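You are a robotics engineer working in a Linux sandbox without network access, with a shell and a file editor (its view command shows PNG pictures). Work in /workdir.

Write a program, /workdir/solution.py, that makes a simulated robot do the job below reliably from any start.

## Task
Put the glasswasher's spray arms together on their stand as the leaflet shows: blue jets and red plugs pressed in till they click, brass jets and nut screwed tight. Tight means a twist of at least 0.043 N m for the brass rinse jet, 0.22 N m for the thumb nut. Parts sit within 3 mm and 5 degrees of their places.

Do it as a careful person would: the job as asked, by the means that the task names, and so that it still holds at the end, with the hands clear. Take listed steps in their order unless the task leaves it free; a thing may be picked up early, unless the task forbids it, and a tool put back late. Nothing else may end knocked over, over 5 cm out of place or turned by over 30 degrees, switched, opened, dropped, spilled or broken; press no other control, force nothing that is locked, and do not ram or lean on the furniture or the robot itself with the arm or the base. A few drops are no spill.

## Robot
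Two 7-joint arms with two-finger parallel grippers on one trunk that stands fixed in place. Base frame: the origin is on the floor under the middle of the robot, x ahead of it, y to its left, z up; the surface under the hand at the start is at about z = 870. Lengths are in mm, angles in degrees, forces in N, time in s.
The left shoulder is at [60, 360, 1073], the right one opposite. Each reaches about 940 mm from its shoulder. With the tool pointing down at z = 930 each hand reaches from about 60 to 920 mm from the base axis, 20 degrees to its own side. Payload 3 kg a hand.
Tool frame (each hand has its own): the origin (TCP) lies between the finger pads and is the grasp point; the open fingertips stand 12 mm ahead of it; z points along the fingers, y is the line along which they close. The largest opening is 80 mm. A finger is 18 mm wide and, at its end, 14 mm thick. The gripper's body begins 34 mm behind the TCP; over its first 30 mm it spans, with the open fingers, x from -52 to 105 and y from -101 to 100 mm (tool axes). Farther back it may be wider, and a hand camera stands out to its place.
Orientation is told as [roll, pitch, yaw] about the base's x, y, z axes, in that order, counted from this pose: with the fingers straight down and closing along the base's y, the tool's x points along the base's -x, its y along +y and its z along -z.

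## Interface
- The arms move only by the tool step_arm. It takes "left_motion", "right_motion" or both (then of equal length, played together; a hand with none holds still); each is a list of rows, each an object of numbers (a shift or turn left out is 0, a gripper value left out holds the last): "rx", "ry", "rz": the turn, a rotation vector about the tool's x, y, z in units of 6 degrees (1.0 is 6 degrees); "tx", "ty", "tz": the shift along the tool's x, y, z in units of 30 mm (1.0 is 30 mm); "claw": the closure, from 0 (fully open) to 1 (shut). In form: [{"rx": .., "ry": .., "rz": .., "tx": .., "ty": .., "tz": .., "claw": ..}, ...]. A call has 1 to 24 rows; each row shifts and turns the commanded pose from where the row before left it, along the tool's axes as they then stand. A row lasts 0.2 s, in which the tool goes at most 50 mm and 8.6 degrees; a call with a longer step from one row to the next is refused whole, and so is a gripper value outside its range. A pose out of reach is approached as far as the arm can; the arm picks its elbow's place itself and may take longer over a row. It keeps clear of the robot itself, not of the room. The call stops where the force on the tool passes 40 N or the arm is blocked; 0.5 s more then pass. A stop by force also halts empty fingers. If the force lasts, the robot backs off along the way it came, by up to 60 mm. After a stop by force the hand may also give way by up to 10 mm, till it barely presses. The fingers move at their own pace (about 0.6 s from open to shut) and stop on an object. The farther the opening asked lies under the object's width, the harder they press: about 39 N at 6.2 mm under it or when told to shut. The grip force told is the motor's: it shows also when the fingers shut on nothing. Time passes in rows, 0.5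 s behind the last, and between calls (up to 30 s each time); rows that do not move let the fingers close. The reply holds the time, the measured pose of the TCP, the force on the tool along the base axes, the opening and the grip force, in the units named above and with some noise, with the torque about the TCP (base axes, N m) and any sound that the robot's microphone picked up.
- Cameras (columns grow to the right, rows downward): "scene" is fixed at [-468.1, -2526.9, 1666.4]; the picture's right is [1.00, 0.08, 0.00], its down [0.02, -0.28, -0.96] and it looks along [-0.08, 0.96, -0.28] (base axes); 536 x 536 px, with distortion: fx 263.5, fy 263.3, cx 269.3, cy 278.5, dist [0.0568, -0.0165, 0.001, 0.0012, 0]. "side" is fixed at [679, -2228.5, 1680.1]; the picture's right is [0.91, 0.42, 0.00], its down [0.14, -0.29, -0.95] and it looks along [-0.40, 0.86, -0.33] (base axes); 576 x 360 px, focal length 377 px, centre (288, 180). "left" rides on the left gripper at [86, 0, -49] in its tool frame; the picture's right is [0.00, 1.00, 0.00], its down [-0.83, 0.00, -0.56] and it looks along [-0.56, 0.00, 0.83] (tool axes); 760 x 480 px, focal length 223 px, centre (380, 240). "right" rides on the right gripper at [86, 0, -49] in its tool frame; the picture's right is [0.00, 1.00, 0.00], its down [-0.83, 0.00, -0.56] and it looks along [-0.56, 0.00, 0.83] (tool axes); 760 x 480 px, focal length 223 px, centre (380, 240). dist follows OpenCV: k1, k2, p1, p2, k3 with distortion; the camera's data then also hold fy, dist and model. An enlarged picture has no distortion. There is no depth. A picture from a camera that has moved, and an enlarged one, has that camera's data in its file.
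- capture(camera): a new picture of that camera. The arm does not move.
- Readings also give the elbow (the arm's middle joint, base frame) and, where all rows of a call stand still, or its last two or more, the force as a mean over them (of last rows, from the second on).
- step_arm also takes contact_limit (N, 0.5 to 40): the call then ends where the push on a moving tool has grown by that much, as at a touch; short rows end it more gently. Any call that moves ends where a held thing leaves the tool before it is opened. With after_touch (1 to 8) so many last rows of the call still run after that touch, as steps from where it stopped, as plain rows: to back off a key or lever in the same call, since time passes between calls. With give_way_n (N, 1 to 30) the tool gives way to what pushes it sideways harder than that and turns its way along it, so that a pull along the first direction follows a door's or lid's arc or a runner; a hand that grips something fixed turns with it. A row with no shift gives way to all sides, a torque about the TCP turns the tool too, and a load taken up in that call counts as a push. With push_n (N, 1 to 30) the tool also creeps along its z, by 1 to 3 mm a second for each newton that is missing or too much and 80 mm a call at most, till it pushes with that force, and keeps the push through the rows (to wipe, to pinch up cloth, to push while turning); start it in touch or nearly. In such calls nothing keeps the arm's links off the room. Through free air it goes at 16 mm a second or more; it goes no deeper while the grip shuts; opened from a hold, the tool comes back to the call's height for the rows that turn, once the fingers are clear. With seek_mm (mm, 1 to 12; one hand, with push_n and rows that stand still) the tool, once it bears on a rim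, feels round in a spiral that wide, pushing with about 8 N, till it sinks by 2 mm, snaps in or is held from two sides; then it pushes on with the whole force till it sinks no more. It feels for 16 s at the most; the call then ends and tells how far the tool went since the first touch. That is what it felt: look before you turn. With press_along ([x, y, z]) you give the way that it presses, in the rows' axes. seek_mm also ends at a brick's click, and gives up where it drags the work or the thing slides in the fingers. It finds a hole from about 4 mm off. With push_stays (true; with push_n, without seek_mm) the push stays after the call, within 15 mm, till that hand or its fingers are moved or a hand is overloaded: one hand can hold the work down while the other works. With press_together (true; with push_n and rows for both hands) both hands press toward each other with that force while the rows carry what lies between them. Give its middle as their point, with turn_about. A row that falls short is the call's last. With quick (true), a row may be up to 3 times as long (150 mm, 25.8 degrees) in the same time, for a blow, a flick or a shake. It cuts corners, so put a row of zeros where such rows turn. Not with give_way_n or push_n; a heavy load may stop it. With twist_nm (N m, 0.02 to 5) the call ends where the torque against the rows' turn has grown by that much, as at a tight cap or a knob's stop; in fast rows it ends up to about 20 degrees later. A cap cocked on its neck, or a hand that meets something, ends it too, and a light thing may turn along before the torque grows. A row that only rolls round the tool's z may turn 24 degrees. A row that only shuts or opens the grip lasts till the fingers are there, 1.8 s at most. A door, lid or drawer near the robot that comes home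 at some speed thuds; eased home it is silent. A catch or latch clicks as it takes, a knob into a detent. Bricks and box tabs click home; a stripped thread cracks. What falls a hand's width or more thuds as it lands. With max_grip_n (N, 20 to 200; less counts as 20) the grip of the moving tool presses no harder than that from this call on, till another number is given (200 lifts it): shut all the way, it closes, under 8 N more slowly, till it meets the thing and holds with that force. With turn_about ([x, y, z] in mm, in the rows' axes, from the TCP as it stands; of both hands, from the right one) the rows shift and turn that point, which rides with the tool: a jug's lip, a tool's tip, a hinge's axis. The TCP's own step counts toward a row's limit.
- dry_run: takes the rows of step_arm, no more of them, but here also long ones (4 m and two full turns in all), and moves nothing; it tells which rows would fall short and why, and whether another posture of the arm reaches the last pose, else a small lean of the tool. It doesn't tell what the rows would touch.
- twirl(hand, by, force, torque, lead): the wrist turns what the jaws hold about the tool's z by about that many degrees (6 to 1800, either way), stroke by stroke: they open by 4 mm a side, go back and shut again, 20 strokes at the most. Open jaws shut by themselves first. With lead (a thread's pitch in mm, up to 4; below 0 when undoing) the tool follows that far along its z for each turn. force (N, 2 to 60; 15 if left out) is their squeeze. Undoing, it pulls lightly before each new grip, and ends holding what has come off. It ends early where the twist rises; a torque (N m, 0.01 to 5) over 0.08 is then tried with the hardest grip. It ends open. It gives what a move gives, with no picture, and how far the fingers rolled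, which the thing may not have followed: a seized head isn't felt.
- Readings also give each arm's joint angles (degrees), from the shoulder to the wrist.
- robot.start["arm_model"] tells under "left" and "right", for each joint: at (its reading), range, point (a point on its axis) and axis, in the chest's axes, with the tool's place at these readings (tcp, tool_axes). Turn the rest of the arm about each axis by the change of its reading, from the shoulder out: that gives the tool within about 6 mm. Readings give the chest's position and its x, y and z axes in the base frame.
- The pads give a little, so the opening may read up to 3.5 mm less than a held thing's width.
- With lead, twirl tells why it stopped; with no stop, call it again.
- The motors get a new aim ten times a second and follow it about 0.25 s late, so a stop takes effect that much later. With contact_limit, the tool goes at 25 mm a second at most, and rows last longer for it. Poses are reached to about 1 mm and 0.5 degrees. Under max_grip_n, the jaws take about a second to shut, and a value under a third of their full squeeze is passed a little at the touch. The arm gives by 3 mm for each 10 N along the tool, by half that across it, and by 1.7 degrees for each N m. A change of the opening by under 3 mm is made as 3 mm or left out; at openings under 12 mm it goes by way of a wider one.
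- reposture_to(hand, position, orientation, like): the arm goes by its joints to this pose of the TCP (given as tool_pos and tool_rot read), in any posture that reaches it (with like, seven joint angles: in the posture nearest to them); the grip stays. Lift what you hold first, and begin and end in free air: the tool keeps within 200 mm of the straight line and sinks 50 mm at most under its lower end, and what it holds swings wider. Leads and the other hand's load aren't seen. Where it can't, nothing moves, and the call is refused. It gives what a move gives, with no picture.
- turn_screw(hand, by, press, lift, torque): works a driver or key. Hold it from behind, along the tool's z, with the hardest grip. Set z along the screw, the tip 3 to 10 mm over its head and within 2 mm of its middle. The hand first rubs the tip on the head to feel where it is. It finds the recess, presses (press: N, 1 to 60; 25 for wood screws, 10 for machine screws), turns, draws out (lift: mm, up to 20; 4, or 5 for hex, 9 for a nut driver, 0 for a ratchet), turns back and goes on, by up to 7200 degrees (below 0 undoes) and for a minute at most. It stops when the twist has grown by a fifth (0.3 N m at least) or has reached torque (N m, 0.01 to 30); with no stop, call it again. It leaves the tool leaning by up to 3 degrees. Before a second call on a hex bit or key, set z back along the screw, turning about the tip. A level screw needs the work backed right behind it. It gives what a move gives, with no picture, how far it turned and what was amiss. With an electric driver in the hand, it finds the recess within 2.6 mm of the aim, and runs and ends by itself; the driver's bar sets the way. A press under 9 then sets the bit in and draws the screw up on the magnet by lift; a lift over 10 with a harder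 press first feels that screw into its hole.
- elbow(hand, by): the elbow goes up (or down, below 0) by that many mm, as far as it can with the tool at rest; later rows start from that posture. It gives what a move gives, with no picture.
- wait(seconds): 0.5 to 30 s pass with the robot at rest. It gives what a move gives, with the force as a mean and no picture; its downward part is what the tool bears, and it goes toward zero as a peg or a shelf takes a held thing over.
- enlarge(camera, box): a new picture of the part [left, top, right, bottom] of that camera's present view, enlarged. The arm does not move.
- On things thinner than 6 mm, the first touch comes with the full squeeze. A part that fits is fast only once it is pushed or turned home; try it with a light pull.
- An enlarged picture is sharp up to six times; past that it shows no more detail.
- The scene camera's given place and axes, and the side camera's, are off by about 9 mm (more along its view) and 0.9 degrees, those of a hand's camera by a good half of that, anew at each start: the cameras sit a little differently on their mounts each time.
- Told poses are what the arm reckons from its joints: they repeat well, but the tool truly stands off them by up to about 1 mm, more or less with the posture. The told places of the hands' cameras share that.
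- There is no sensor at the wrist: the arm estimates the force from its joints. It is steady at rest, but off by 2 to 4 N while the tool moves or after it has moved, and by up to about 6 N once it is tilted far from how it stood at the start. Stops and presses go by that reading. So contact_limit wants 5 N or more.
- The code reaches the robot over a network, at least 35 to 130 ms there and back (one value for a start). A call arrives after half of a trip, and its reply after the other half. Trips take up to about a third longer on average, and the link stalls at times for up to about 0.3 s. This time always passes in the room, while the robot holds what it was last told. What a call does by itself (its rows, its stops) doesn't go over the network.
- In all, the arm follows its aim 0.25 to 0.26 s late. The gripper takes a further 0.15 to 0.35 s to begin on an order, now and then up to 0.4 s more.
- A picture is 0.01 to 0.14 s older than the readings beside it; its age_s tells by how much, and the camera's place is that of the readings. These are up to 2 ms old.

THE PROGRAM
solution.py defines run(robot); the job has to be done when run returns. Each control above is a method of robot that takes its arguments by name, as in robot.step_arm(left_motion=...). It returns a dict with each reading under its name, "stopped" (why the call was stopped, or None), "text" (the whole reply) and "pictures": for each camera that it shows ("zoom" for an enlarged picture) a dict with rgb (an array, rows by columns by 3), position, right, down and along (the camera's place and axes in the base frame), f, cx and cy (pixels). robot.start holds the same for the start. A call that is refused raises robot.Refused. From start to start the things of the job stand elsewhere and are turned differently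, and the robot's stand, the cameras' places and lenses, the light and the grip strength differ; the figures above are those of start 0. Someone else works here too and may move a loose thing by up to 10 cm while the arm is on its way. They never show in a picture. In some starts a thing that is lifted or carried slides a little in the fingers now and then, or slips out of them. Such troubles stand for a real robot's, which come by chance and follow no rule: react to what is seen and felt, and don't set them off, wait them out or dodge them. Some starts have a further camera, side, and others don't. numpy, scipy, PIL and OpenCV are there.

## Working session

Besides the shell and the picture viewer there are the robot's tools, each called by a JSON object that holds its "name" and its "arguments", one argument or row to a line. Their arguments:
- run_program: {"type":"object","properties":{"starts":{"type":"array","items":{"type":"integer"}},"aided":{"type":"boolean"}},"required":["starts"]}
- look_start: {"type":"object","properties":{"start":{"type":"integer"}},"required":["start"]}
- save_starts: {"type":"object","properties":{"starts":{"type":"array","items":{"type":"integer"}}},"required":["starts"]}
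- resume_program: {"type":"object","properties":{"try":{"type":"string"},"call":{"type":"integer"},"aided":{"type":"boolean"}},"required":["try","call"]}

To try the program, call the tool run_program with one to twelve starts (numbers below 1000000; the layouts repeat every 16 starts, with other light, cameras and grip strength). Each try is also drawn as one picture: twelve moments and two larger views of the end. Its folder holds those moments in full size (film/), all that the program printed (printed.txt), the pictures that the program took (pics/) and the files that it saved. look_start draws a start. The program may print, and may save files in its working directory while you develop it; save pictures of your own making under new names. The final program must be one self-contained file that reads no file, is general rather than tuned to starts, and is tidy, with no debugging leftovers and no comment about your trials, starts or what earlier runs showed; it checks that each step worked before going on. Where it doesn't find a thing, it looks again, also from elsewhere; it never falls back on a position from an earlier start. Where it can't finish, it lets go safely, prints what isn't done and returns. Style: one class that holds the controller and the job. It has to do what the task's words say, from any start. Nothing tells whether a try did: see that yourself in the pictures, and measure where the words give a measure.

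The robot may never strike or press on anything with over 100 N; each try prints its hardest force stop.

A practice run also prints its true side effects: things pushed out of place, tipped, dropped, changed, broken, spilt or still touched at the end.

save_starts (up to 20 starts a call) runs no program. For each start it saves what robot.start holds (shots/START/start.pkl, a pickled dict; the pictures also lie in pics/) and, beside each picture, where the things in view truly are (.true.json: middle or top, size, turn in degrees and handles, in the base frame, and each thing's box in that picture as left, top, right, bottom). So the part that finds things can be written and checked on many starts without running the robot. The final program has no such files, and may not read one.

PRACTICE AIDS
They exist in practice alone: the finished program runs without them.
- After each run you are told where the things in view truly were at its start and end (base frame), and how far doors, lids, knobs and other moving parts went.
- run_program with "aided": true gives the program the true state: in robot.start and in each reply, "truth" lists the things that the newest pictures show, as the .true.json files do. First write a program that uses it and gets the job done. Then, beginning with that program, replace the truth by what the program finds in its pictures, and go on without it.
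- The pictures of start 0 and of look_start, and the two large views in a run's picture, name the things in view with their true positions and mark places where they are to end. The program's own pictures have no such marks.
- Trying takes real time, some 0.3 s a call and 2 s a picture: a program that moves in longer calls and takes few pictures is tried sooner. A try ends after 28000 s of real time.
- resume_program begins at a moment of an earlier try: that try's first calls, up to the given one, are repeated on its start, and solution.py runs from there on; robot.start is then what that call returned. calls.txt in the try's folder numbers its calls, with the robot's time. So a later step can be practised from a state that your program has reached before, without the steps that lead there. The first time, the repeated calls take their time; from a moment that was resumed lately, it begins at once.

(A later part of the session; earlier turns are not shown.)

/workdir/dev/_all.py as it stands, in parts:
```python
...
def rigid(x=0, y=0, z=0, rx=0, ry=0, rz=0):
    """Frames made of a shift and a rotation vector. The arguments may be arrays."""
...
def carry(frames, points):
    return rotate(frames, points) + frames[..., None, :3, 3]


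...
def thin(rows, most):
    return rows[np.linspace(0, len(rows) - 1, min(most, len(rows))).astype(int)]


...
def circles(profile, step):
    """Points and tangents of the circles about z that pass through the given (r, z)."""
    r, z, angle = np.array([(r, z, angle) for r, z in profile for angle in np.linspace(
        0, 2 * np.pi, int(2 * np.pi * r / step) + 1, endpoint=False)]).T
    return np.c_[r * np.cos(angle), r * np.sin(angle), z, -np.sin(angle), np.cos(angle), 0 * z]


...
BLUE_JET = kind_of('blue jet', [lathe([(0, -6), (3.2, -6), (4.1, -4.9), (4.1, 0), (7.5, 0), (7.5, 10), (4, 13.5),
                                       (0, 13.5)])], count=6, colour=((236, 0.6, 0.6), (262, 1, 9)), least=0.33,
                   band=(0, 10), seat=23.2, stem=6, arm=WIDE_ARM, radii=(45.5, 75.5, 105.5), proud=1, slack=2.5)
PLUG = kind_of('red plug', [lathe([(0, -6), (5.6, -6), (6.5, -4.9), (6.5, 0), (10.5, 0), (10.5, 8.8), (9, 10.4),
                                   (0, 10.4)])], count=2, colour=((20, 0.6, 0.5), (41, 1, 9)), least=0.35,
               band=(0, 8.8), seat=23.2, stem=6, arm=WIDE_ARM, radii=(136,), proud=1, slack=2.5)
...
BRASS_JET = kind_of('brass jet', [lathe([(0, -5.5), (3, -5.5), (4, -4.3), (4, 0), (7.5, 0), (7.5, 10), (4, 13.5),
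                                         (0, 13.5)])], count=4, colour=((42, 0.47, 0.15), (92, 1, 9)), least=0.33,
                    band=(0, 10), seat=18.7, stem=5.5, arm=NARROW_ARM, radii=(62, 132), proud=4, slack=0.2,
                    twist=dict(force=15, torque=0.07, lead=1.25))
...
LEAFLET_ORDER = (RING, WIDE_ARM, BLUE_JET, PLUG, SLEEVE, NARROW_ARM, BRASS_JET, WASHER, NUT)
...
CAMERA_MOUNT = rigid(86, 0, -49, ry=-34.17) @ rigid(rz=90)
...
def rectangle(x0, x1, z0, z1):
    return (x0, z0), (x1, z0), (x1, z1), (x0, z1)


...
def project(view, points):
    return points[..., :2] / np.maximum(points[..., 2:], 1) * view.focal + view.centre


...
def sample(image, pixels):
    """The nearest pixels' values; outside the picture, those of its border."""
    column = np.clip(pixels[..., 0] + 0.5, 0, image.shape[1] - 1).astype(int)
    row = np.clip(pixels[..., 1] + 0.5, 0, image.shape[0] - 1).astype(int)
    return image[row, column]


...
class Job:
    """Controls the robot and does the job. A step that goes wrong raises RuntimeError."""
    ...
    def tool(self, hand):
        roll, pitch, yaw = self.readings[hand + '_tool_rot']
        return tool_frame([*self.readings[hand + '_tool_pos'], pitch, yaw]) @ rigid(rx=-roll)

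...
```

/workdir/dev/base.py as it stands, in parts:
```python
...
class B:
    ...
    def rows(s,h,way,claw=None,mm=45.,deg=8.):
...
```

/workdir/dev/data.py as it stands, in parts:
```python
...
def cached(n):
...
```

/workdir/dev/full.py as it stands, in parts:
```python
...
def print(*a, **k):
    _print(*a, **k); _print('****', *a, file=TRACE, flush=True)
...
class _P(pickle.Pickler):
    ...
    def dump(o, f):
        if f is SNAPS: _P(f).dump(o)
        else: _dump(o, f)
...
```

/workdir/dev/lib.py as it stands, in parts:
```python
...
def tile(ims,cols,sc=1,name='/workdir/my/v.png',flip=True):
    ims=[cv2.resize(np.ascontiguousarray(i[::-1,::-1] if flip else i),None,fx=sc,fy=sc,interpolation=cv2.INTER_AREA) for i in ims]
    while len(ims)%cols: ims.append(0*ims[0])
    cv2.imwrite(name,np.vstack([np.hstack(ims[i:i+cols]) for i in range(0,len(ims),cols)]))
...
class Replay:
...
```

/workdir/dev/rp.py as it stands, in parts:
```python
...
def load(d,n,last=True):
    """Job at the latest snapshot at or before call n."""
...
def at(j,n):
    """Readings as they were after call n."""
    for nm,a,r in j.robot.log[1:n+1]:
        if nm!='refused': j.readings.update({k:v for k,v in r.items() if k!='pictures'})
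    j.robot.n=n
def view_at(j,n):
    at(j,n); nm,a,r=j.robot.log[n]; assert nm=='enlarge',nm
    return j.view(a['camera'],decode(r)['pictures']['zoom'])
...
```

```bash
cd /workdir; cat src/g_close.py src/h_act.py
```

```text
    # ------------------------------------------------------------ looking closely

    def look_at_loose(self, hand, part):
        """Find a loose part anew from close by."""
        kind = part.kind
        view = self.photograph(hand, (middle(part), np.full(3, 60 if kind in ARMS else kind.radius + 8)))
        others = self.scenery(view, part)
        if kind in ARMS:
            trials = grid(around(8, 1), around(8, 1), [0], [0], [0], around(3, 1))
            found = refit(view, view.room, part, others, (3, 3, 0.5, 0.05, 0.05, 3), trials, 1)
        else:
            found = changed(self.locate(view, kind, middle(part), others, 9), stagings=part.stagings)
        if found.score < 0.8 * kind.least:
            self.phantoms.append(middle(part))
            self.replace(part)
            raise RuntimeError(f'the {kind.name} is not where it was')
        self.replace(part, found)
        return found

    def look_at_held(self):
        """Measure how the part sits between the fingers. Tells whether it could be made out."""
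        held = self.held
        centre = carry(self.tool(held.hand), middle(held)[None])[0]
        view = self.photograph(held.hand, (centre, np.full(3, held.kind.radius + 6)))
        trials = grid(around(7, 0.7), [0], around(7, 0.7), [0], around(20, 5), [0])
        found = refit(view, view.tool, held, self.scenery(view, held), (3, 0.3, 3, 2, 6, 2), trials, 0.6)
        if found.score > 0.25:
            held.frame = found.frame
        return found.score > 0.25

    def look_at_spindle(self, view):
        """The frame of the stand as a view shows it."""
        trials = grid(around(3, 0.5), around(3, 0.5), [0], [0], [0], [0])
        found = refit(view, view.room, body(STAND, rigid(*self.stand)), self.scenery(view, STAND, self.pending),
                      (2, 2, 0.3, 0.2, 0.2, 0.01), trials, 0.7)
        if found.score < 0.2:
            raise RuntimeError('the stand is not where it was')
        return found.frame

    def look_at_arm(self, view, arm, reach):
        """Measure how an arm has spun, by up to reach, and rocked on the spindle."""
        frame = rigid(*self.stand + [0, 0, arm.kind.seat], rz=heading(arm.frame[:3, 0]))
        spin, rock = grid(around(reach, 0.5), around(4, 1))
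        turns = Rotation.from_matrix((rigid(rz=spin) @ frame @ rigid(ry=rock) @ inv(frame))[:, :3, :3])
        trials = np.r_[np.zeros((3, len(spin))), turns.as_rotvec(degrees=True).T]
        found = refit(view, view.room, changed(arm, frame=frame), self.scenery(view, arm),
                      (0.7, 0.7, 0.5, 2, 2, reach), trials, 1)
        if found.score < 0.2:
            raise RuntimeError(f'the {arm.kind.name} is not as it was')
        arm.frame = found.frame

    def look_at_seat(self, hand, kind, socket):
        """Take a picture of a seat. Gives the view and the seat's frame as it shows there."""
        if socket:
            view = self.photograph(hand, (self.seat(kind, socket)[:3, 3], (40, 40, 15)))
            self.look_at_arm(view, self.mounted(kind.arm), 8)
            return view, self.seat(kind, socket)
        view = self.photograph(hand, (self.stand + [0, 0, 15], (50, 50, 0)), (self.stand + [0, 0, 120], (25, 25, 20)))
        return view, self.look_at_spindle(view) @ rigid(z=kind.seat)

    def measure_gap(self, hand):
        """Find the part that was put in its place. Gives how far it stands over its seat."""
        part, kind = self.pending, self.pending.kind
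        view, seat = self.look_at_seat(hand, kind, part.socket)
        guess = changed(part, frame=seat @ rigid(rz=heading(part.frame[:3, 0]) * (kind in ARMS)))
        trials = grid([0], [0], span(-1, kind.proud + kind.slack + 6, 0.3), [0], [0], around(8 * (kind in ARMS), 1))
        found = refit(view, view.room, guess, self.scenery(view, part), (0.3, 0.3, 9, 3, 3, 5), trials, 0.5)
        if found.score < 0.25:
            part.misses += 1
            self.dead_ends.append(self.pose(hand))
            raise RuntimeError(f'the {kind.name} does not show in its place')
        part.frame = found.frame
        return (inv(seat) @ found.frame)[2, 3]

    def inspect(self):
        """Look down on the stand, and measure anew where it is and how its arms stand."""
        hand = side_of(self.stand[1])
        self.travel(hand, np.r_[self.stand + [-30, 70 * SIDES[hand], 250], 0, 0])
        view = self.photograph(hand, (self.stand + [0, 0, 70], (150, 150, 50)))
        seen = self.sight_stand(view)
        place = best_of(seen, self.stand, self.stand[:, None] + grid(around(40, 1.5), around(40, 1.5), [0]), 2)
        place = fit([seen], place, (5, 5, 0.05))
        if quality(seen, place) > 0.25 and norm(place - self.stand) > 2.5:
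            self.stand = place
        for kind in ARMS[::-1]:
            if kind in self.done:
                self.look_at_arm(view, self.mounted(kind), 90)
        self.chart()

    # ------------------------------------------------------------ handling the parts

    def rise(self, hand, distance):
        """Go straight up. After a push the first try falls short by what the arm gave."""
        goal = raised(self.pose(hand), distance)
        for _ in range(2):
            if self.pose(hand)[2] < goal[2] - 3:
                stopped = self.glide(hand, goal, step=20)['stopped']
                if stopped:
                    raise RuntimeError(f'the {hand} hand was stopped: {stopped}')

    def lower(self, hand, goal, feel, push=8):
        """Come straight down to a pose, feeling the last of the way. Gives how far short the hand stopped."""
        self.move(hand, raised(goal, max(self.pose(hand)[2] - goal[2], feel)), raised(goal, feel))
        self.glide(hand, goal, step=np.clip(feel / 8, 1.5, 4), contact_limit=push)
        return self.pose(hand)[2] - goal[2]

    def fail_at(self, hand, pose, trouble):
        """Back off from a pose, keep away from it hereafter, and report the trouble."""
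        self.dead_ends.append(pose)
        self.rise(hand, HOVER)
        raise RuntimeError(trouble)

    def pick(self, grip):
        """Look at a part from over the grip, settle the grip on what shows, and lift the part."""
        hand, name = grip.hand, grip.part.kind.name
        self.set_jaws(hand, grip.opening)
        for _ in range(3):
            first = grip.pose
            self.travel(hand, raised(first, HOVER))
            grip = self.choose_grip([self.look_at_loose(hand, grip.part)], grip.onwards, [hand], first)
            if grip is None:
                raise RuntimeError(f'the {name} lies otherwise than it seemed')
            if norm(grip.pose - first) < 12:
                break
        else:
            self.travel(hand, raised(grip.pose, HOVER))
        if abs(self.opening(hand) - grip.opening) > 1:
            self.set_jaws(hand, grip.opening + 7)
            self.set_jaws(hand, grip.opening)
        if self.lower(hand, grip.pose, 20) > 3:
            self.fail_at(hand, grip.pose, f'the fingers met something beside the {name}')
        self.set_jaws(hand, 0)
        width = self.opening(hand) + PAD_GIVE
        if width < 0.65 * grip.width:
            self.set_jaws(hand, grip.opening)
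            self.fail_at(hand, grip.pose, f'the fingers missed the {name}')
        self.held = gripped(changed(grip, pose=self.pose(hand), width=width,
                                    square=grip.square and abs(width - grip.width) < 2))
        self.replace(grip.part)
        self.rise(hand, 25)

    def let_go(self, part):
        """Open the fingers round the held part, which is then known as given, and rise from it."""
        hand, width = self.held.hand, self.held.width
        self.set_jaws(hand, width + RELEASE)
        self.held = None
        self.replace(None, part)
        self.rise(hand, HOVER)

    def put_down(self):
        """Lay the held part on the free table."""
        self.look_at_held()
        held, plan = self.held, self.staging(self.held)
        if plan is None:
            raise RuntimeError(f'there is no place to put the {held.kind.name} down')
        held.socket = None
        self.travel(held.hand, raised(plan.pose, 25))
        self.lower(held.hand, plan.pose, 14)
        self.let_go(changed(held, frame=plan.frame, stagings=held.stagings + 1))

    def put_in(self, plan):
        """Line the held part up with its seat by sight, lower it there and let it go."""
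        held, hand, kind = self.held, self.held.hand, self.held.kind
        held.socket, held.misses = plan.socket, held.misses + 1
        entry = (kind.stem if kind.arm else STAND.top - kind.seat) - (kind.proud - 1)
        hover = raised(plan.pose, entry - plan.lack + 16)
        eye = (tool_frame(hover) @ CAMERA_MOUNT)[2, 3] - self.seat(kind, plan.socket)[2, 3]
        self.travel(hand, raised(hover, max(EYE_HEIGHT - eye, 0)))
        aim = self.look_at_seat(hand, kind, plan.socket)[1][:3, 3] + [0, 0, kind.proud - 1]
        self.chart()
        if eye < EYE_HEIGHT - 10:
            self.move(hand, hover)
        if not self.look_at_held():
            raise RuntimeError(f'the {kind.name} does not sit well between the fingers')
        (goal,), (lack,) = self.lowered(held, aim, upright_pitch(held), plan.pose[4:])
        if lack > kind.slack + 2.6 or norm(goal - plan.pose) > 15:
            raise RuntimeError(f'the {kind.name} has shifted between the fingers')
        if self.lower(hand, raised(goal, -min(lack, 1)), entry - lack + 5, 9) > 3.5:
            self.fail_at(hand, goal, f'the {kind.name} did not go in')
        self.pending = self.as_placed(held, 0)
        self.let_go(self.pending)

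    def as_placed(self, held, misses):
        """The record of a held part once it has been let go over its seat."""
        turn = heading((self.tool(held.hand) @ held.frame)[:3, 0])
        frame = rigid(*self.seat(held.kind, held.socket)[:3, 3] + [0, 0, held.kind.proud], rz=turn)
        return changed(held, model=head_of(held.kind), frame=frame, fitted=True, filled=[], misses=misses)

    def press(self, hand, pose):
        """Push on a jet or plug with the shut fingers, harder and harder, till it clicks. Tells whether it did."""
        self.set_jaws(hand, 0)
        for push in (22, 28, 34):
            self.move(hand, raised(pose, 10), raised(pose, 3))
            reply = self.glide(hand, raised(pose, -26), step=2, contact_limit=push)
            self.rise(hand, pose[2] + 10 - self.pose(hand)[2])
            if 'snap' in str(reply.get('heard')):
                return True
        return False

    def screw(self, hand, pose, kind):
        """Turn a jet or the nut till the twist rises, and try that again. Tells whether it is tight."""
        if self.lower(hand, pose, 12) > 3:
            self.fail_at(hand, pose, f'the fingers met something beside the {kind.name}')
        tight = 0
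        for _ in range(8):
            before = self.joints(hand)[6]
            reply = self.command('twirl', hand=hand, by=1800, **kind.twist)
            self.yaws[hand] += SIDES[hand] * (self.joints(hand)[6] - before)
            tight = tight + 1 if 'twist' in str(reply['stopped']) else 0
            if tight == 2 or reply['stopped'] and not tight:
                break
        return tight == 2

    def secure(self):
        """Press or screw home the part that was put in its place, if it takes that, and see that it is home."""
        part, kind, hand, fast = self.pending, self.pending.kind, self.pending.hand, True
        if kind.proud or part.misses:
            plan = self.station(part)
            if plan is None:
                raise RuntimeError(f'the {kind.name} is out of reach')
            hand = plan.hand
            self.set_jaws(hand, 2 * kind.radius + 9)
            self.travel(hand, raised(plan.pose, 25))
        gap = self.measure_gap(hand)
        if kind.proud:
            level = kind.band[0] + 0.6 if kind.twist else kind.lathes[0].top
            pose = np.r_[position(part) + [0, 0, level + PAD_TIP], plan.pose[3:]]
            fast = self.screw(hand, pose, kind) if kind.twist else self.press(hand, pose)
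            self.move(hand, raised(np.r_[pose[:3], self.pose(hand)[3:]], 25))
            self.travel(hand, raised(pose, 25))
            gap = self.measure_gap(hand)
        if gap > (2 if fast else 0.5) or kind.twist and not fast:
            part.misses += 1
            raise RuntimeError(f'the {kind.name} is not home')
        self.pending = None
        self.done.append(kind)
        if part.socket:
            arm = self.mounted(kind.arm)
            arm.model, arm.filled = with_insert(arm.model, kind, part.socket), [*arm.filled, part.socket]
            self.replace(part)

    def turn_arm(self, plan):
        """Turn a mounted arm on the spindle, with the fingers astride its bar."""
        arm, hand = plan.arm, plan.hand
        self.set_jaws(hand, plan.width + 10)
        self.travel(hand, raised(plan.arc[0], 30))
        if self.lower(hand, plan.arc[0], 24) > 3:
            self.fail_at(hand, plan.arc[0], f'the fingers met the {arm.kind.name}')
        self.set_jaws(hand, plan.width + 1)
        self.move(hand, *plan.arc[1:], contact_limit=12)
        self.set_jaws(hand, plan.width + 10)
        arm.frame = rigid(*position(arm), rz=heading(arm.frame[:3, 0]) + plan.arc[-1, 4] - plan.arc[0, 4])
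        self.chart()
        self.rise(hand, HOVER)

    def turn_to(self, kind, goal):
        """The shortest turn that brings an arm to a heading; none if it is not on the stand yet."""
        return wrap(goal - heading(self.mounted(kind).frame[:3, 0]), 180) if kind in self.done else 0

    def arrange(self, wide, narrow, tolerance):
        """Turn the mounted arms to these headings. The wide one can be reached only while they cross."""
        for _ in range(12):
            self.inspect()
            turn = self.turn_to(WIDE_ARM, wide)
            if abs(turn) > tolerance:
                step = np.clip(turn, -50, 50)
                plan = self.swing(WIDE_ARM, step) or self.swing(
                    NARROW_ARM, self.turn_to(NARROW_ARM, wide - turn + step / 2 + 90))
            elif abs(self.turn_to(NARROW_ARM, narrow)) > tolerance:
                plan = self.swing(NARROW_ARM, self.turn_to(NARROW_ARM, narrow))
            else:
                return
            if plan is None:
                raise RuntimeError('the arms cannot be turned')
            self.turn_arm(plan)
        raise RuntimeError('the arms do not stay as they are turned')

    # ------------------------------------------------------------ the course of the work

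    def next_kind(self):
        return next((kind for kind in LEAFLET_ORDER if self.done.count(kind) < kind.count), None)

    def advance(self):
        """Take the next step that the state of the work calls for."""
        kind = self.next_kind()
        if self.map is None:
            self.find_stand()
            self.chart()
        elif not self.calibrated:
            self.calibrate()
            self.calibrated = True
            self.survey(LEAFLET_ORDER, tuple(SIDES))
        elif self.pending:
            self.secure()
        elif self.held:
            plan = (self.held.kind is kind and self.held.misses < 3 and not self.turned_away(kind)
                    and self.placing(self.held, 1.2))
            if plan:
                self.put_in(plan)
            else:
                self.put_down()
        elif kind:
            self.fetch(kind)
        else:
            self.arrange(WORK_HEADING, WORK_HEADING - 90, 2)
            self.finished = True

    def turned_away(self, kind):
        return kind.arm is not None and abs(self.turn_to(kind.arm, WORK_HEADING)) > 15

    def fetch(self, kind):
        """Pick up a part of this kind. What the arms are about to cover is laid aside first."""
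        if kind is WIDE_ARM or self.turned_away(kind):
            grip = self.choose_grip(self.in_the_way(), [self.staging])
            if grip:
                return self.pick(grip)
            if kind.arm:
                self.arrange(WORK_HEADING, WORK_HEADING, 6)
        grip = self.choose_grip(self.loose(kind), [self.placing, self.staging])
        if grip:
            return self.pick(grip)
        if WIDE_ARM in self.done:
            self.uncover(kind)
        raise RuntimeError(f'no {kind.name} was to be ' + ('reached' if self.loose(kind) else 'seen'))

    def uncover(self, kind):
        """Turn the arms away from a part that has come to lie under them, or from where it may lie hidden."""
        turns = [turn for turn in WORK_HEADING + np.array([45, -45, 90, 25, -25, 0])
                 if abs(self.turn_to(WIDE_ARM, turn)) > 12]
        turn = min(turns, key=lambda turn: min((self.hindrance(part, turn) for part in self.loose(kind)), default=0)
                   + 0.03 * abs(turn - WORK_HEADING))
        self.arrange(turn, turn, 6)

    def recover(self):
        """After a setback, see what is still in the jaws or in its place, and look for what is not."""
        if self.held and self.opening(self.held.hand) < self.held.width - 6:
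            lost, self.held = self.held, None
            if lost.socket is not None:
                self.pending = self.as_placed(lost, 2)
                self.replace(None, self.pending)
        if self.pending and self.pending.misses > 2:
            self.replace(self.pending)
            self.pending = None
        if self.held or not self.calibrated:
            return
        hands = sorted(SIDES, key=lambda hand: norm(self.pose(hand)[:3] - self.stand))
        self.inspect()
        missing = [kind for kind in LEAFLET_ORDER if len(self.loose(kind)) < self.to_find(kind)]
        if missing:
            self.survey(missing, hands)

    def work(self):
        """Go on step by step till all is done, or till the setbacks at one part become too many."""
        setbacks, troubled = {}, False
        while not self.finished and setbacks.get(len(self.done), 0) < PATIENCE:
            try:
                if troubled:
                    troubled = False
                    self.recover()
                self.advance()
            except RuntimeError as trouble:
                print(f'Setback: {trouble}.')
                setbacks[len(self.done)], troubled = setbacks.get(len(self.done), 0) + 1, True

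    def withdraw(self):
        """Put down what is still held and take both hands away."""
        for step in (lambda: self.held and self.put_down(), *(lambda hand=hand: self.rest(hand) for hand in SIDES)):
            try:
                if self.map:
                    step()
            except RuntimeError as trouble:
                print(f'While withdrawing: {trouble}.')

    def run(self):
        self.work()
        self.withdraw()
        left = [f'{kind.count - self.done.count(kind)} x {kind.name}' for kind in LEAFLET_ORDER
                if self.done.count(kind) < kind.count]
        print('The spray arms are assembled.' if self.finished else
              'Not done: ' + ', '.join([*left, 'setting the arms crosswise']) + '.')


def run(robot):
    Job(robot).run()
```

```bash
cd /workdir; cat dev/full.py dev/rp.py dev/mkres.py dev/mk2.sh dev/tr.sh dev/ed.py; ls runs | tail -20
```

```text
T0 = time.time()
_print = print
TRACE = None
RESUME = None
TWEAK = ''
def print(*a, **k):
    _print(*a, **k); _print('****', *a, file=TRACE, flush=True)
def watch(j):
    def rel(p): return np.r_[np.array(p[:3]) - j.stand, p[3:]].round(1).tolist()
    def say(*a): _print(f"[{j.robot.n} {j.readings['time_s']:.0f}s]", *a, file=TRACE, flush=True)
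    def wrap_method(name, before=None, after=None):
        f = getattr(j, name)
        def g(*a, **k):
            if before: before(*a, **k)
            o = f(*a, **k)
            if after: after(o, *a, **k)
            return o
        setattr(j, name, g)
    D = lambda p: f'{p.kind.name} {rel(middle(p))} t{tilt(p.frame):.0f} h{heading(p.frame[:3, 2 * (p.kind not in ARMS)]):.0f} s{p.score:.2f}'
    wrap_method('pick', lambda g: say('PICK', D(g.part), g.hand, rel(g.pose), f'o{g.opening:.0f} c{g.cost:.0f}', g.onward.__name__), lambda o, g: say('  got', rel(j.pose(g.hand)), f'w{j.held.width:.1f}', j.held.square))
    wrap_method('look_at_loose', None, lambda o, *a: say('  seen', D(o)))
    H = lambda: f'{position(j.held).round(1).tolist()} p{upright_pitch(j.held):.1f} y{np.degrees(j.held.frame[1, 2]):.1f}'
    def held_before(): j._h = H()
    wrap_method('look_at_held', held_before, lambda o: say('  held', j._h, '->', H(), f's{LAST[0]:.2f}'))
    wrap_method('put_in', lambda p: say('IN', p.socket, rel(p.pose), f'lack{p.lack:.1f}'))
    wrap_method('put_down', lambda: say('DOWN'))
    wrap_method('look_at_seat', None, lambda o, h, k, s: say('  seat', rel(o[1][:3, 3]), f't{tilt(o[1]):.1f} h{heading(o[1][:3, 0]):.1f} s{LAST[0]:.2f}'))
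    wrap_method('lower', None, lambda o, h, g, *a: say('  lower', f'{o:.1f}', np.round(j.pose(h) - g, 1)[:2].tolist(), j.readings[h + '_force'], 'STOP' if j.readings['stopped'] else ''))
    wrap_method('measure_gap', None, lambda o, h: say('  gap', f'{o:.2f} t{tilt(j.pending.frame):.1f} s{LAST[0]:.2f}'))
    wrap_method('press', None, lambda o, *a: say('  press', a[0], o))
    wrap_method('screw', None, lambda o, *a: say('  screw', a[0], o))
    wrap_method('turn_arm', lambda p: say('TURN', p.arm.kind.name, p.hand, rel(p.arc[0]), '->', rel(p.arc[-1])))
    wrap_method('uncover', lambda k: say('UNCOVER', k.name, [D(p) for p in j.loose(k)]))
    wrap_method('in_the_way', None, lambda o: say('in the way', [D(p) for p in o]))
    wrap_method('inspect', None, lambda o: say('  inspect', (j.stand - j.bench).round(1), [f'{heading(j.mounted(k).frame[:3, 0]):.1f}/{tilt(j.mounted(k).frame):.1f}' for k in ARMS if k in j.done], f's{LAST[0]:.2f}'))
    wrap_method('survey', None, lambda o, *a: say('SURVEY', j.stand.round(1), 'missing', [k.name for k in LEAFLET_ORDER if len(j.loose(k)) < j.to_find(k)]))
    wrap_method('unwind', lambda h: say('  unwind', h))
    def cmd(o, name, **k):
        if name == 'twirl': say('  twirl', o.get('fingers rolled'), o.get('strokes'), o['stopped'], o.get('heard', ''))
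        elif o.get('heard') and 'snap' not in str(o['heard']) or o.get('stopped') and 'contact_limit' not in k: say('  !!', name, o.get('heard'), o.get('stopped'))
    wrap_method('command', None, cmd)
    def snap(*a):
        pickle.dump((j.robot.n, {k: v for k, v in vars(j).items() if k in STATE}), SNAPS); SNAPS.flush()
    wrap_method('advance', snap)
STATE = 'yaws mounts whites bench stand leaflet calibrated finished parts held pending done dead_ends phantoms'.split()
LAST = [0]; _refit = refit
def refit(*a, **k):
    o = _refit(*a, **k); LAST[0] = o.score; return o
class _P(pickle.Pickler):
    def persistent_id(s, o):
        return next((k.name for k in LEAFLET_ORDER if k is o), None) if isinstance(o, Record) else None
def run(robot):
    global SNAPS, TRACE
    TRACE = open('trace.txt', 'w')
    SNAPS = open('snaps.pkl', 'wb')
    import io
    def dump(o, f):
        if f is SNAPS: _P(f).dump(o)
        else: _dump(o, f)
    _dump = pickle.dump; pickle.dump = dump
    rec = Recorder(robot)
    if RESUME:
        import base64, zlib
        class U(pickle.Unpickler):
            def persistent_load(s, name): return next(k for k in LEAFLET_ORDER if k.name == name)
        start, readings, state = U(io.BytesIO(zlib.decompress(base64.b64decode(RESUME)))).load()
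        for p in start['pictures'].values(): p['rgb'] = np.full((480, 760, 3), 100, np.uint8)
        rec.start = start; j = Job(rec); vars(j).update(state); j.readings.update(readings); j.readings.update(robot.start)
        for p in j.parts:
            if p.fitted and p.kind in ARMS:
                p.model = p.kind
                for s in p.filled: p.model = with_insert(p.model, next(k for k in LEAFLET_ORDER if k.arm is p.kind and abs(s) in k.radii), s)
        j.chart(); exec(TWEAK)
    else: j = Job(rec)
    watch(j)
    try: j.run()
    except Exception: traceback.print_exc(file=__import__('sys').stdout)
    print('time', j.readings['time_s'], 'real', round(time.time() - T0), 'calls', j.robot.n)
exec(open('/workdir/dev/lib.py').read())
class _U(pickle.Unpickler):
    def persistent_load(s, name): return next(k for k in LEAFLET_ORDER if k.name == name)
def snaps(d):
    out=[]
    with open(d+'/snaps.pkl','rb') as f:
        while True:
            try: out.append(_U(f).load())
            except EOFError: return out
def rundir(r):
    return r if '/' in r else glob.glob('/workdir/runs/'+r)[0]
def load(d,n,last=True):
    """Job at the latest snapshot at or before call n."""
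    d=rundir(d); rp=Replay(d); j=Job(rp)
    c=[s for s in snaps(d) if s[0]<=n]
    m=c[-1][0]; st=c[-1][1] if last else [s for s in c if s[0]==m][0][1]
    vars(j).update(st); rp.n=m
    for nm,a,r in rp.log[1:m+1]:
        if nm!='refused': j.readings.update({k:v for k,v in r.items() if k!='pictures'})
    if j.stand is not None: j.chart()
    return j
def at(j,n):
    """Readings as they were after call n."""
    for nm,a,r in j.robot.log[1:n+1]:
        if nm!='refused': j.readings.update({k:v for k,v in r.items() if k!='pictures'})
    j.robot.n=n
def view_at(j,n):
    at(j,n); nm,a,r=j.robot.log[n]; assert nm=='enlarge',nm
    return j.view(a['camera'],decode(r)['pictures']['zoom'])
def draw(view,axes,part,others,im=None,col=(0,255,255),r=10):
    seen=sighting(view,part.model,lambda v: axes@part.frame,others); return overlay(seen,0,im,col,r)
SHOTS=[]
_refit0=refit
def spy():
    global refit
    def refit(view,axes,part,others,*a,**k):
        o=_refit0(view,axes,part,others,*a,**k)
        im=draw(view,axes,part,others,None,(0,0,255),8); im=draw(view,axes,o,others,im)
        im=np.ascontiguousarray(im[::-1,::-1]); cv2.putText(im,f'{o.score:.2f}',(5,25),0,0.8,(255,255,255),2); SHOTS.append(im[::-1,::-1])
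        return o
def rel(j,p): return np.r_[np.array(p[:3])-j.stand,p[3:]].round(1).tolist()
def D(j,p): return f'{p.kind.name} {rel(j,middle(p))} t{tilt(p.frame):.0f} h{heading(p.frame[:3, 2 * (p.kind not in ARMS)]):.0f} s{getattr(p,"score",0):.2f}'
def step(j):
    try: j.advance()
    except RuntimeError as e: print('setback',e)
    except EndOfLog as e: print('eol',e)
exec(open('/workdir/dev/rp.py').read())
import io,base64,zlib,os
d,n=sys.argv[1],int(sys.argv[2]); j=load(d,n); print('resume at call',j.robot.n,rundir(d))
st={k:v for k,v in vars(j).items() if k in 'yaws mounts whites bench stand leaflet calibrated finished parts held pending done dead_ends phantoms'.split()}
for p in [*j.parts,j.held]:
    if p is None: continue
    if not hasattr(p,'socket'): p.socket=None
    if p.fitted and p.kind in ARMS: p.model=p.kind
start=dict(j.robot.start); start['pictures']={c:{k:v for k,v in p.items() if k!='rgb'} for c,p in start['pictures'].items()}
class P(pickle.Pickler):
    def persistent_id(s,o): return next((k.name for k in LEAFLET_ORDER if k is o),None) if isinstance(o,Record) else None
b=io.BytesIO(); P(b).dump((start,{k:v for k,v in j.readings.items() if k!='pictures'},st))
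os.system('sh /workdir/dev/mk2.sh full')
open('/workdir/solution.py','a').write('\nRESUME = %r\nTWEAK = %r\n'%(base64.b64encode(zlib.compress(b.getvalue())).decode(), sys.argv[3] if len(sys.argv)>3 else ''))
cd /workdir; cat src/[a-z]_*.py dev/rec.py dev/$1.py > solution.py; python -m py_compile solution.py && wc -l solution.py
# usage: tr.sh run [before] [after]   context round setbacks
grep -B${2:-7} -A${3:-1} '\*\*\*\* Setback' /workdir/runs/$1/trace.txt | cut -c1-160
def sub(f,a,b,n=1):
    f='/workdir/src/'+f if '/' not in f else f
    s=open(f).read(); assert s.count(a)>=1,(f,a); open(f,'w').write(s.replace(a,b) if n==0 else s.replace(a,b,n))
def between(f,a,b,new):
    f='/workdir/src/'+f if '/' not in f else f
    s=open(f).read(); i=s.index(a); k=s.index(b,i) if b else len(s); open(f,'w').write(s[:i]+new+s[k:])
019_start10
019_start11
019_start12
019_start13
019_start14
019_start15
019_start4
019_start5
019_start6
019_start7
019_start8
019_start9
020_start0
020_start1
020_start2
020_start3
021_start4
021_start5
021_start6
021_start7
```

```bash
cd /workdir; export OMP_NUM_THREADS=1; cat dev/lib.py dev/rec.py; cat > dev/u4.py <<'E'
exec(open('/workdir/dev/rp.py').read())
for d in sorted(glob.glob('/workdir/runs/02[01]_*')):
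    rp=Replay(d); j=Job(rp); rows={'left':[], 'right':[]}
    for nm,a,r in rp.log[1:]:
        if nm=='refused': continue
        j.readings.update({k:v for k,v in r.items() if k!='pictures'})
        if nm=='enlarge':
            p=r['pictures']['zoom']; h=a['camera']; T=j.tool(h)
            rows[h].append((T, np.array(p['position'])-(T@CAMERA_MOUNT)[:3,3]))
    for h in rows:
        A=np.vstack([np.c_[np.eye(3),T[:3,:3]] for T,e in rows[h]]); b=np.concatenate([e for T,e in rows[h]])
        x=np.linalg.lstsq(A,b,rcond=None)[0]
        print(d[-10:],h,len(rows[h]),'base',x[:3].round(2),'tool',x[3:].round(2),'res',(A@x-b).std().round(2), abs(A@x-b).max().round(2))
E
python dev/u4.py
```

```text
import sys,pickle,glob,time,json
sys.path.insert(0,'/workdir/dev')
_src=''.join(open(f).read() for f in sorted(glob.glob('/workdir/src/[a-z]_*.py')))
open('/workdir/dev/_all.py','w').write(_src)
exec(compile(_src,'/workdir/dev/_all.py','exec'))
np.set_printoptions(precision=2, suppress=True, linewidth=170)
def tile(ims,cols,sc=1,name='/workdir/my/v.png',flip=True):
    ims=[cv2.resize(np.ascontiguousarray(i[::-1,::-1] if flip else i),None,fx=sc,fy=sc,interpolation=cv2.INTER_AREA) for i in ims]
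    while len(ims)%cols: ims.append(0*ims[0])
    cv2.imwrite(name,np.vstack([np.hstack(ims[i:i+cols]) for i in range(0,len(ims),cols)]))
def dots(im,uv,col=(0,255,255),r=10):
    for a in uv:
        if abs(a).max()<5000: cv2.circle(im,tuple(np.round(a*16).astype(int)),r,col,-1,cv2.LINE_AA,4)
    return im
def bgr(view): return np.ascontiguousarray(np.clip((view.soft/16)**2,0,255).astype(np.uint8)[:,:,::-1])
def overlay(seen,values,im=None,col=(0,255,255),r=10):
    im=bgr(seen.view) if im is None else im; e=edges_of(seen,values)
    return dots(im,image_edges(seen.view,e,seen.place(values))[0],col,r) if len(e) else im
def readlog(d):
    out=[]
    with open(d+'/log.pkl','rb') as f:
        while True:
            try: out.append(pickle.load(f))
            except EOFError: return out
def decode(r):
    r=dict(r)
    if 'pictures' in r: r['pictures']={c:{**p,'rgb':cv2.imdecode(p['rgb'],1)} for c,p in r['pictures'].items()}
    return r
class EndOfLog(Exception): pass
class Replay:
    class Refused(Exception): pass
    def __init__(s,d): s.log=readlog(d); s.start=decode(s.log[0][2]); s.n=0
    def __getattr__(s,name):
        def call(**k):
            s.n+=1
            if s.n>=len(s.log): raise EndOfLog('end')
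            nm,a,r=s.log[s.n]
            if nm=='refused': raise s.Refused(r['text'])
            if nm!=name: raise EndOfLog(f'diverged at {s.n}: {nm} vs {name}')
            return decode(r)
        return call


import pickle, time, traceback
np.set_printoptions(precision=2, suppress=True, linewidth=170)
class Recorder:
    def __init__(s, robot):
        s.r = robot; s.start = robot.start; s.Refused = robot.Refused; s.f = open('log.pkl', 'wb'); s.n = 0; s.put('start', {}, robot.start)
    def put(s, name, args, reply):
        r = {k: v for k, v in reply.items() if k != 'pictures'}
        if name in ('start', 'enlarge', 'capture'):
            r['pictures'] = {c: {**p, 'rgb': cv2.imencode('.png', p['rgb'], [cv2.IMWRITE_PNG_COMPRESSION, 1])[1]} for c, p in reply['pictures'].items() if c in ('left', 'right', 'zoom')}
        pickle.dump((name, args, r), s.f); s.f.flush()
    def __getattr__(s, name):
        def call(**k):
            s.n += 1
            try: o = getattr(s.r, name)(**k)
            except s.Refused as e:
                s.put('refused', k, {'text': str(e)}); raise
            s.put(name, k, o); return o
        return call
020_start0 left 65 base [ 0.2   0.93 -0.16] tool [-0.04 -0.08  0.15] res 0.17 0.78
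020_start0 right 66 base [-0.98  0.06  0.77] tool [0.01 0.02 0.  ] res 0.18 0.52
020_start1 left 41 base [ 0.19 -0.58 -0.27] tool [-0.07  0.01  0.11] res 0.15 0.59
020_start1 right 29 base [0.96 0.23 1.09] tool [0.12 0.16 0.39] res 0.19 0.52
020_start2 left 157 base [ 0.63  0.28 -0.12] tool [-0.    0.05  0.21] res 0.19 0.51
020_start2 right 147 base [-0.56  0.61  0.69] tool [-0.01  0.02  0.11] res 0.2 0.72
020_start3 left 30 base [-0.61  0.69 -0.05] tool [-0.09 -0.14  0.32] res 0.16 0.43
020_start3 right 38 base [-0.55 -0.91  0.78] tool [-0.1   0.02  0.23] res 0.16 0.37
021_start4 left 58 base [ 0.43  0.66 -0.23] tool [-0.06 -0.02  0.04] res 0.18 1.01
021_start4 right 78 base [-0.81  0.46  0.71] tool [ 0.03 -0.04  0.1 ] res 0.18 0.48
021_start5 left 117 base [ 0.36  0.81 -0.26] tool [-0.05 -0.04  0.1 ] res 0.15 0.58
021_start5 right 94 base [-1.07  0.18  0.83] tool [ 1.39 -0.09  1.17] res 0.2 0.82
021_start6 left 86 base [-0.62 -0.05 -0.1 ] tool [0.   0.03 0.18] res 0.17 0.47
021_start6 right 44 base [ 0.27 -0.75  0.61] tool [-0.03  0.06  0.15] res 0.19 0.84
021_start7 left 173 base [-0.42  0.6  -0.23] tool [-0.04 -0.01  0.06] res 0.18 0.57
021_start7 right 202 base [-0.52 -0.59  0.67] tool [-0.02  0.04  0.22] res 0.18 0.55
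```

```bash
cd /workdir; export OMP_NUM_THREADS=1; cat dev/t19.py dev/data.py; ls my | head -50; for r in 021_start4 021_start5 021_start6 021_start7; do grep -c seen runs/$r/trace.txt; done; grep -h "seen" runs/021_*/trace.txt | awk '{print $4,$5,$9,$NF}' | sort | awk '{k=$1" "$2" "$3; a[k]=a[k]" "$4} END{for(k in a) print k, a[k]}' | sort
```

```text
from data import *
import sys,os
# survey offline with scan(), keep the parts for planner tests
for n in map(int,sys.argv[1:]):
    j,view,N=cached(n); j.chart(); t0=time.time(); allf=[]
    sp=j.spot_parts
    def spy(v):
        f=sp(v); allf.extend(f); return f
    j.spot_parts=spy
    for hand,ks in (('left',(16,17,18,19)),('right',(8,9,10,11))):
        it=iter(ks); view(ks[0]); j.photograph=lambda *a:view(next(it)); j.scan(hand)
    miss=[k.name for k in LEAFLET_ORDER if len(j.loose(k))<k.count]
    rest=sorted([p for p in allf if not any(norm(middle(p)-middle(q))<10 for q in j.parts)],key=lambda p:-p.score/p.kind.least)
    print(n,f'{time.time()-t0:.0f}s','missing',miss,'odd',[(p.kind.name,round(tilt(p.frame)),(middle(p)-j.stand).round().tolist()) for p in j.parts if askew(p) or tilt(p.frame)>170 or p.kind is NUT or p.kind is SLEEVE],'min',min((round(float(p.score/p.kind.least),2),p.kind.name) for p in j.parts),'rest',[(p.kind.name,float(round(p.score/p.kind.least,2))) for p in rest[:2]],flush=True)
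    pickle.dump([(p.kind.name,p.frame,p.score) for p in j.parts],open(f'/workdir/my/parts{n}.pkl','wb'))
from lib import *
def calibrated(d,hook=None):
    """Job calibrated from a run's log, plus all later views (offline, independent of the motion code)."""
    log=readlog(d); j=Job(Record(start=decode(log[0][2]))); j.find_stand(); pics=[]
    for nm,a,r in log[1:]:
        if nm=='enlarge': pics.append((a['camera'],r,dict(j.readings)))
        elif nm!='refused': j.readings.update(r)
    def view(k):
        h,r,rd=pics[k]; j.readings=rd; return j.view(h,decode(r)['pictures']['zoom'])
    V=[view(k) for k in range(8)]
    j.solve_mounts([V[3],V[7]],[V[0],V[2],V[4],V[6]])
    j.measure_leaflet([view(1),view(5)])
    return j,view,len(pics)
def cached(n):
    c=pickle.load(open('/workdir/my/cal.pkl','rb'))[n]; log=readlog(c['dir']); j=Job(Record(start=decode(log[0][2]))); pics=[]
    j.mounts=c['mounts']; j.stand=j.bench=c['stand']; j.leaflet=c['leaflet']
    for nm,a,r in log[1:]:
        if nm=='enlarge': pics.append((a['camera'],r,dict(j.readings)))
        elif nm!='refused': j.readings.update(r)
    def view(k):
        h,r,rd=pics[k]; j.readings=rd; return j.view(h,decode(r)['pictures']['zoom'])
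    return j,view,len(pics)
cal.pkl
crops.pkl
layouts.png
o1.txt
o2.txt
parts0.pkl
parts1.pkl
parts10.pkl
parts11.pkl
parts12.pkl
parts13.pkl
parts14.pkl
parts15.pkl
parts2.pkl
parts3.pkl
parts4.pkl
parts5.pkl
parts6.pkl
parts7.pkl
parts8.pkl
parts9.pkl
res0.pkl
res1.pkl
src_backup1
src_run020
starts0.png
starts1.png
starts2.png
starts3.png
survey3.png
v.png
v0.png
v2.png
v3.png
v8.png
va.png
vb.png
vc.png
27
39
26
16
blue jet seen.  seen. seen. seen. seen. seen.
blue jet t1  s0.74
blue jet t89  s0.59
blue jet t90  s0.30 s0.45 s0.49 s0.49 s0.52 s0.53 s0.54 s0.59 s0.59 s0.60 s0.64 s0.64 s0.65 s0.65 s0.65 s0.65 s0.66 s0.67 s0.69 s0.69 s0.70 s0.70 s0.71 s0.71 s0.71 s0.72 s0.72 s0.72 s0.73 s0.73 s0.73 s0.74 s0.74 s0.74 s0.75 s0.75 s0.75 s0.76 s0.76 s0.76 s0.77 s0.77 s0.80 s0.80 s0.81 s0.88
brass jet t45  s0.69
brass jet t47  s0.57
brass jet t90  s0.69 s0.70 s0.70 s0.73 s0.73 s0.73 s0.74 s0.74 s0.74 s0.74 s0.76 s0.76 s0.77 s0.77 s0.77 s0.79 s0.79 s0.80 s0.81 s0.83 s0.85 s0.85 s0.86 s0.90 s0.94
green sleeve t0  s1.00 s1.08 s1.08
narrow arm t0  s0.48 s0.56 s0.72
red plug t0  s0.77 s0.77 s0.80 s0.81 s0.81
red plug t1  s0.81
thumb nut t0  s0.56 s0.62 s0.63 s0.67
thumb nut t6  s0.29
washer [4.1, h129  s0.82
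washer [4.8, h176  s0.82
washer [6.1, h-159  s0.83
white ring t0  s0.63 s0.67 s0.75 s0.77
wide arm t0  s0.57 s0.59 s0.60 s0.61
```

```bash
cd /workdir; export OMP_NUM_THREADS=1; cp -r src my/src_run021; cat > dev/u5.py <<'E'
exec(open('/workdir/dev/rp.py').read())
import re
out=[]
for d in sorted(glob.glob('/workdir/runs/021_*'))+['/workdir/runs/020_start2','/workdir/runs/020_start0']:
    tr=open(d+'/trace.txt').read() if glob.glob(d+'/trace.txt') else open(d+'/printed.txt').read()
    j=load(d,10**6)
    for m in re.finditer(r'\[(\d+) \d+s\]   seen (.*?) \[(.*?)\] t(\S+) h(\S+) s(\S+)',tr):
        n=int(m[1]); kind=next(k for k in LEAFLET_ORDER if k.name==m[2])
        if not kind.vivid: continue
        at(j,n); nm,a,r=j.robot.log[n]
        if nm!='enlarge': continue
        p=j.bench+np.array(eval(m[3]))
        fr=rigid(*p)@rigid(rz=float(m[5]))@rigid(ry=float(m[4]))@rigid(z=-np.mean(kind.band))
        v=view_at(j,n); px=project(v,carry(v.room@fr,kind.surface))
        sil=np.zeros(v.hsv.shape[:2],np.uint8)
        for q in px.astype(int): cv2.circle(sil,tuple(q.tolist()),3,1,-1)
        ins=cv2.erode(sil,np.ones((13,13)))>0; outs=cv2.dilate(sil,np.ones((15,15)))==0
        out.append((d[-10:],n,kind.name,thin(v.hsv[ins],1500),thin(v.hsv[outs],4000)))
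pickle.dump(out,open('/workdir/my/hsv.pkl','wb')); print(len(out))
E
python dev/u5.py
cat > dev/u6.py <<'E'
exec(open('/workdir/dev/lib.py').read())
out=pickle.load(open('/workdir/my/hsv.pkl','rb')); ims=[]
for kind in (BLUE_JET,BRASS_JET,PLUG):
    lo,hi=kind.colour
    for which in (3,4):
        a=np.vstack([o[which] for o in out if o[2]==kind.name]); n=len(a)
        inr=((a>=lo)&(a<=hi)).all(1).mean()
        a=a[(a[:,0]>=lo[0]-4)&(a[:,0]<=hi[0]+4)]
        H=np.histogram2d(a[:,1],a[:,2],bins=(50,60),range=((0,1),(0,3)))[0]/n
        im=cv2.resize(np.clip((np.log10(H+1e-9)+5)/3*255,0,255).astype(np.uint8),None,fx=8,fy=8,interpolation=cv2.INTER_NEAREST); im=cv2.applyColorMap(im,cv2.COLORMAP_JET)
        for s in np.arange(0,1,.1): cv2.putText(im,f'{s:.1f}',(0,int(s*400)+4),0,.4,(255,255,255))
        for v in np.arange(0,3,.5): cv2.putText(im,f'{v:.1f}',(int(v*160),12),0,.4,(255,255,255))
        cv2.rectangle(im,(int(lo[2]*160),int(lo[1]*400)),(480,400),(255,255,255)); ims.append(im); print(kind.name,which,len(a)/n,inr)
tile(ims,2,1,flip=False)
E
python dev/u6.py
```

```text
122
blue jet 3 0.9994520547945206 0.9223287671232877
blue jet 4 0.4867328767123288 0.003428082191780822
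brass jet 3 0.9790833333333333 0.9332708333333334
brass jet 4 0.328234375 0.0010625
red plug 3 0.9993333333333333 0.9920833333333333
red plug 4 0.0068125 0.0065
```

View /workdir/my/v.png

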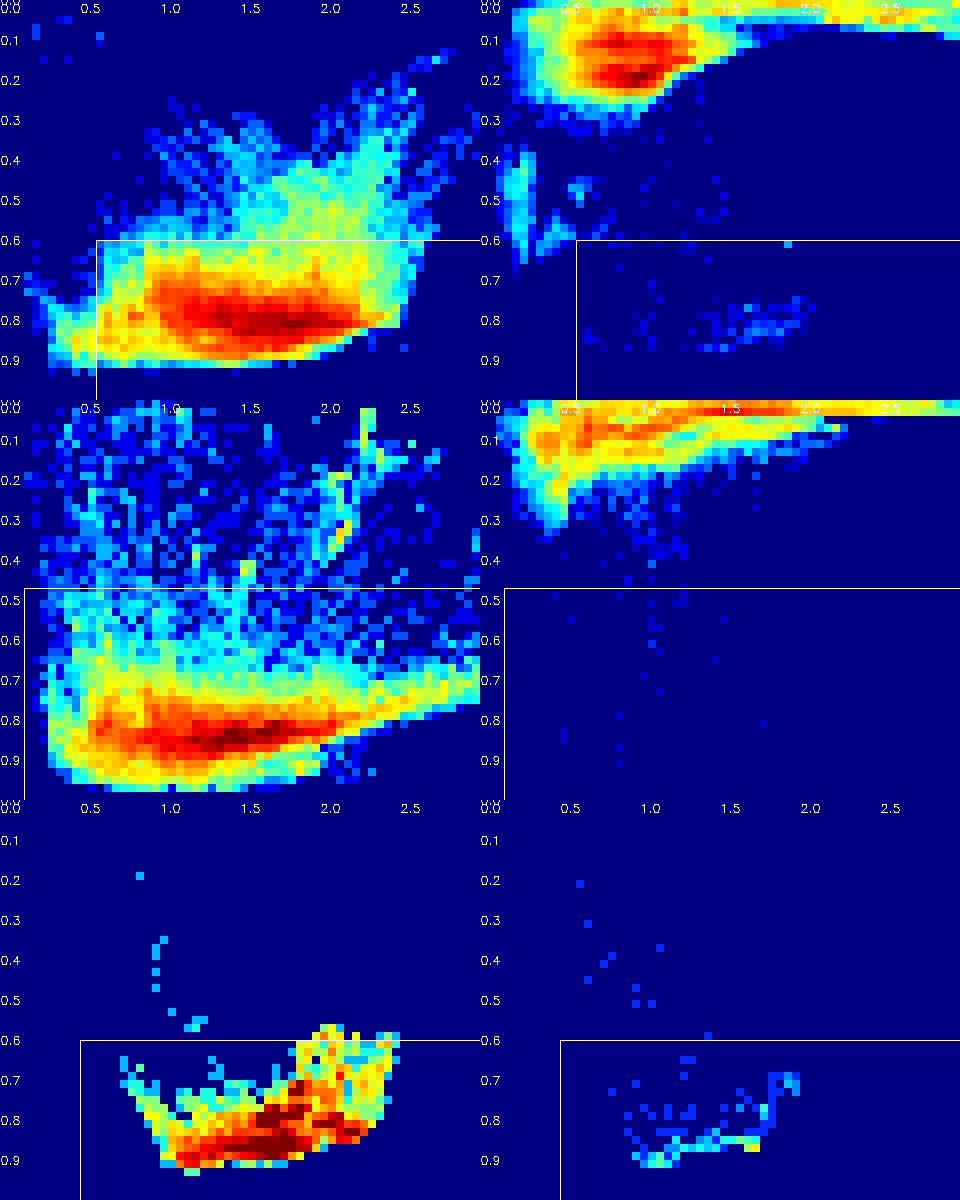

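```bash
cd /workdir; export OMP_NUM_THREADS=1; cat > dev/u7.py <<'E'
from data import *
R=[((236,.72,.2),(262,1,9)),((236,.36,1.45),(262,1,9)),((236,.6,.6),(262,1,9))]
for n in range(16):
    j,view,N=cached(n); s=''
    for k in (0,2,4,6):
        v=view(k); pts=circles([(55,17),(45,17),(35,17)],2)[:,:3]+j.stand
        a=sample(v.hsv,project(v,carry(v.room,pts))); a=a[(a[:,0]>230)&(a[:,0]<270)]
        s+=f' | S{np.percentile(a[:,1],95):.2f} V{np.percentile(a[:,2],95):.2f} '+' '.join(f'{((a>=lo)&(a<=hi)).all(1).mean():.2f}' for lo,hi in R)
    print(n,s)
E
cd dev; python u7.py
```

```text
0  | S0.56 V1.53 0.00 0.12 0.00 | S0.56 V1.58 0.00 0.32 0.00 | S0.53 V1.52 0.00 0.42 0.00 | S0.51 V1.43 0.00 0.01 0.00
1  | S0.60 V1.36 0.00 0.00 0.06 | S0.60 V1.45 0.00 0.04 0.03 | S0.57 V1.24 0.00 0.00 0.00 | S0.55 V1.47 0.00 0.07 0.00
2  | S0.58 V1.23 0.00 0.00 0.00 | S0.56 V1.32 0.00 0.00 0.00 | S0.54 V1.06 0.00 0.00 0.00 | S0.53 V1.09 0.00 0.00 0.00
3  | S0.61 V1.69 0.00 0.21 0.09 | S0.58 V1.81 0.00 0.86 0.01 | S0.57 V1.77 0.00 0.88 0.00 | S0.57 V1.60 0.00 0.56 0.00
4  | S0.60 V1.31 0.00 0.00 0.07 | S0.56 V1.58 0.00 0.29 0.00 | S0.54 V1.53 0.00 0.51 0.00 | S0.52 V1.65 0.00 0.78 0.00
5  | S0.61 V1.12 0.00 0.00 0.09 | S0.61 V1.18 0.00 0.00 0.09 | S0.58 V1.36 0.00 0.00 0.00 | S0.56 V1.50 0.00 0.41 0.00
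6  | S0.57 V1.20 0.00 0.00 0.00 | S0.56 V1.34 0.00 0.00 0.00 | S0.52 V1.33 0.00 0.00 0.00 | S0.50 V1.47 0.00 0.11 0.00
7  | S0.61 V1.31 0.00 0.00 0.12 | S0.56 V1.53 0.00 0.30 0.00 | S0.54 V1.58 0.00 0.56 0.00 | S0.53 V1.58 0.00 0.34 0.00
8  | S0.61 V1.21 0.00 0.00 0.09 | S0.58 V1.35 0.00 0.00 0.00 | S0.57 V1.38 0.00 0.00 0.00 | S0.57 V1.36 0.00 0.00 0.00
9  | S0.64 V1.07 0.00 0.00 0.30 | S0.61 V1.18 0.00 0.00 0.12 | S0.60 V1.06 0.00 0.00 0.04 | S0.58 V1.16 0.00 0.00 0.00
10  | S0.60 V1.38 0.00 0.00 0.06 | S0.59 V1.38 0.00 0.00 0.02 | S0.59 V1.21 0.00 0.00 0.00 | S0.57 V1.41 0.00 0.00 0.00
11  | S0.59 V1.49 0.00 0.05 0.00 | S0.56 V1.68 0.00 0.68 0.00 | S0.52 V1.49 0.00 0.29 0.00 | S0.50 V1.60 0.00 0.71 0.00
12  | S0.57 V1.49 0.00 0.06 0.00 | S0.54 V1.70 0.00 0.65 0.00 | S0.52 V1.51 0.00 0.28 0.00 | S0.49 V1.73 0.00 0.85 0.00
13  | S0.58 V1.41 0.00 0.02 0.00 | S0.57 V1.51 0.00 0.21 0.00 | S0.53 V1.58 0.00 0.60 0.00 | S0.50 V1.74 0.00 0.85 0.00
14  | S0.57 V1.31 0.00 0.00 0.00 | S0.56 V1.26 0.00 0.00 0.00 | S0.56 V1.28 0.00 0.00 0.00 | S0.55 V1.31 0.00 0.00 0.00
15  | S0.57 V1.78 0.00 0.39 0.00 | S0.53 V1.94 0.00 0.93 0.00 | S0.51 V1.69 0.00 0.85 0.00 | S0.49 V1.60 0.00 0.60 0.00
```

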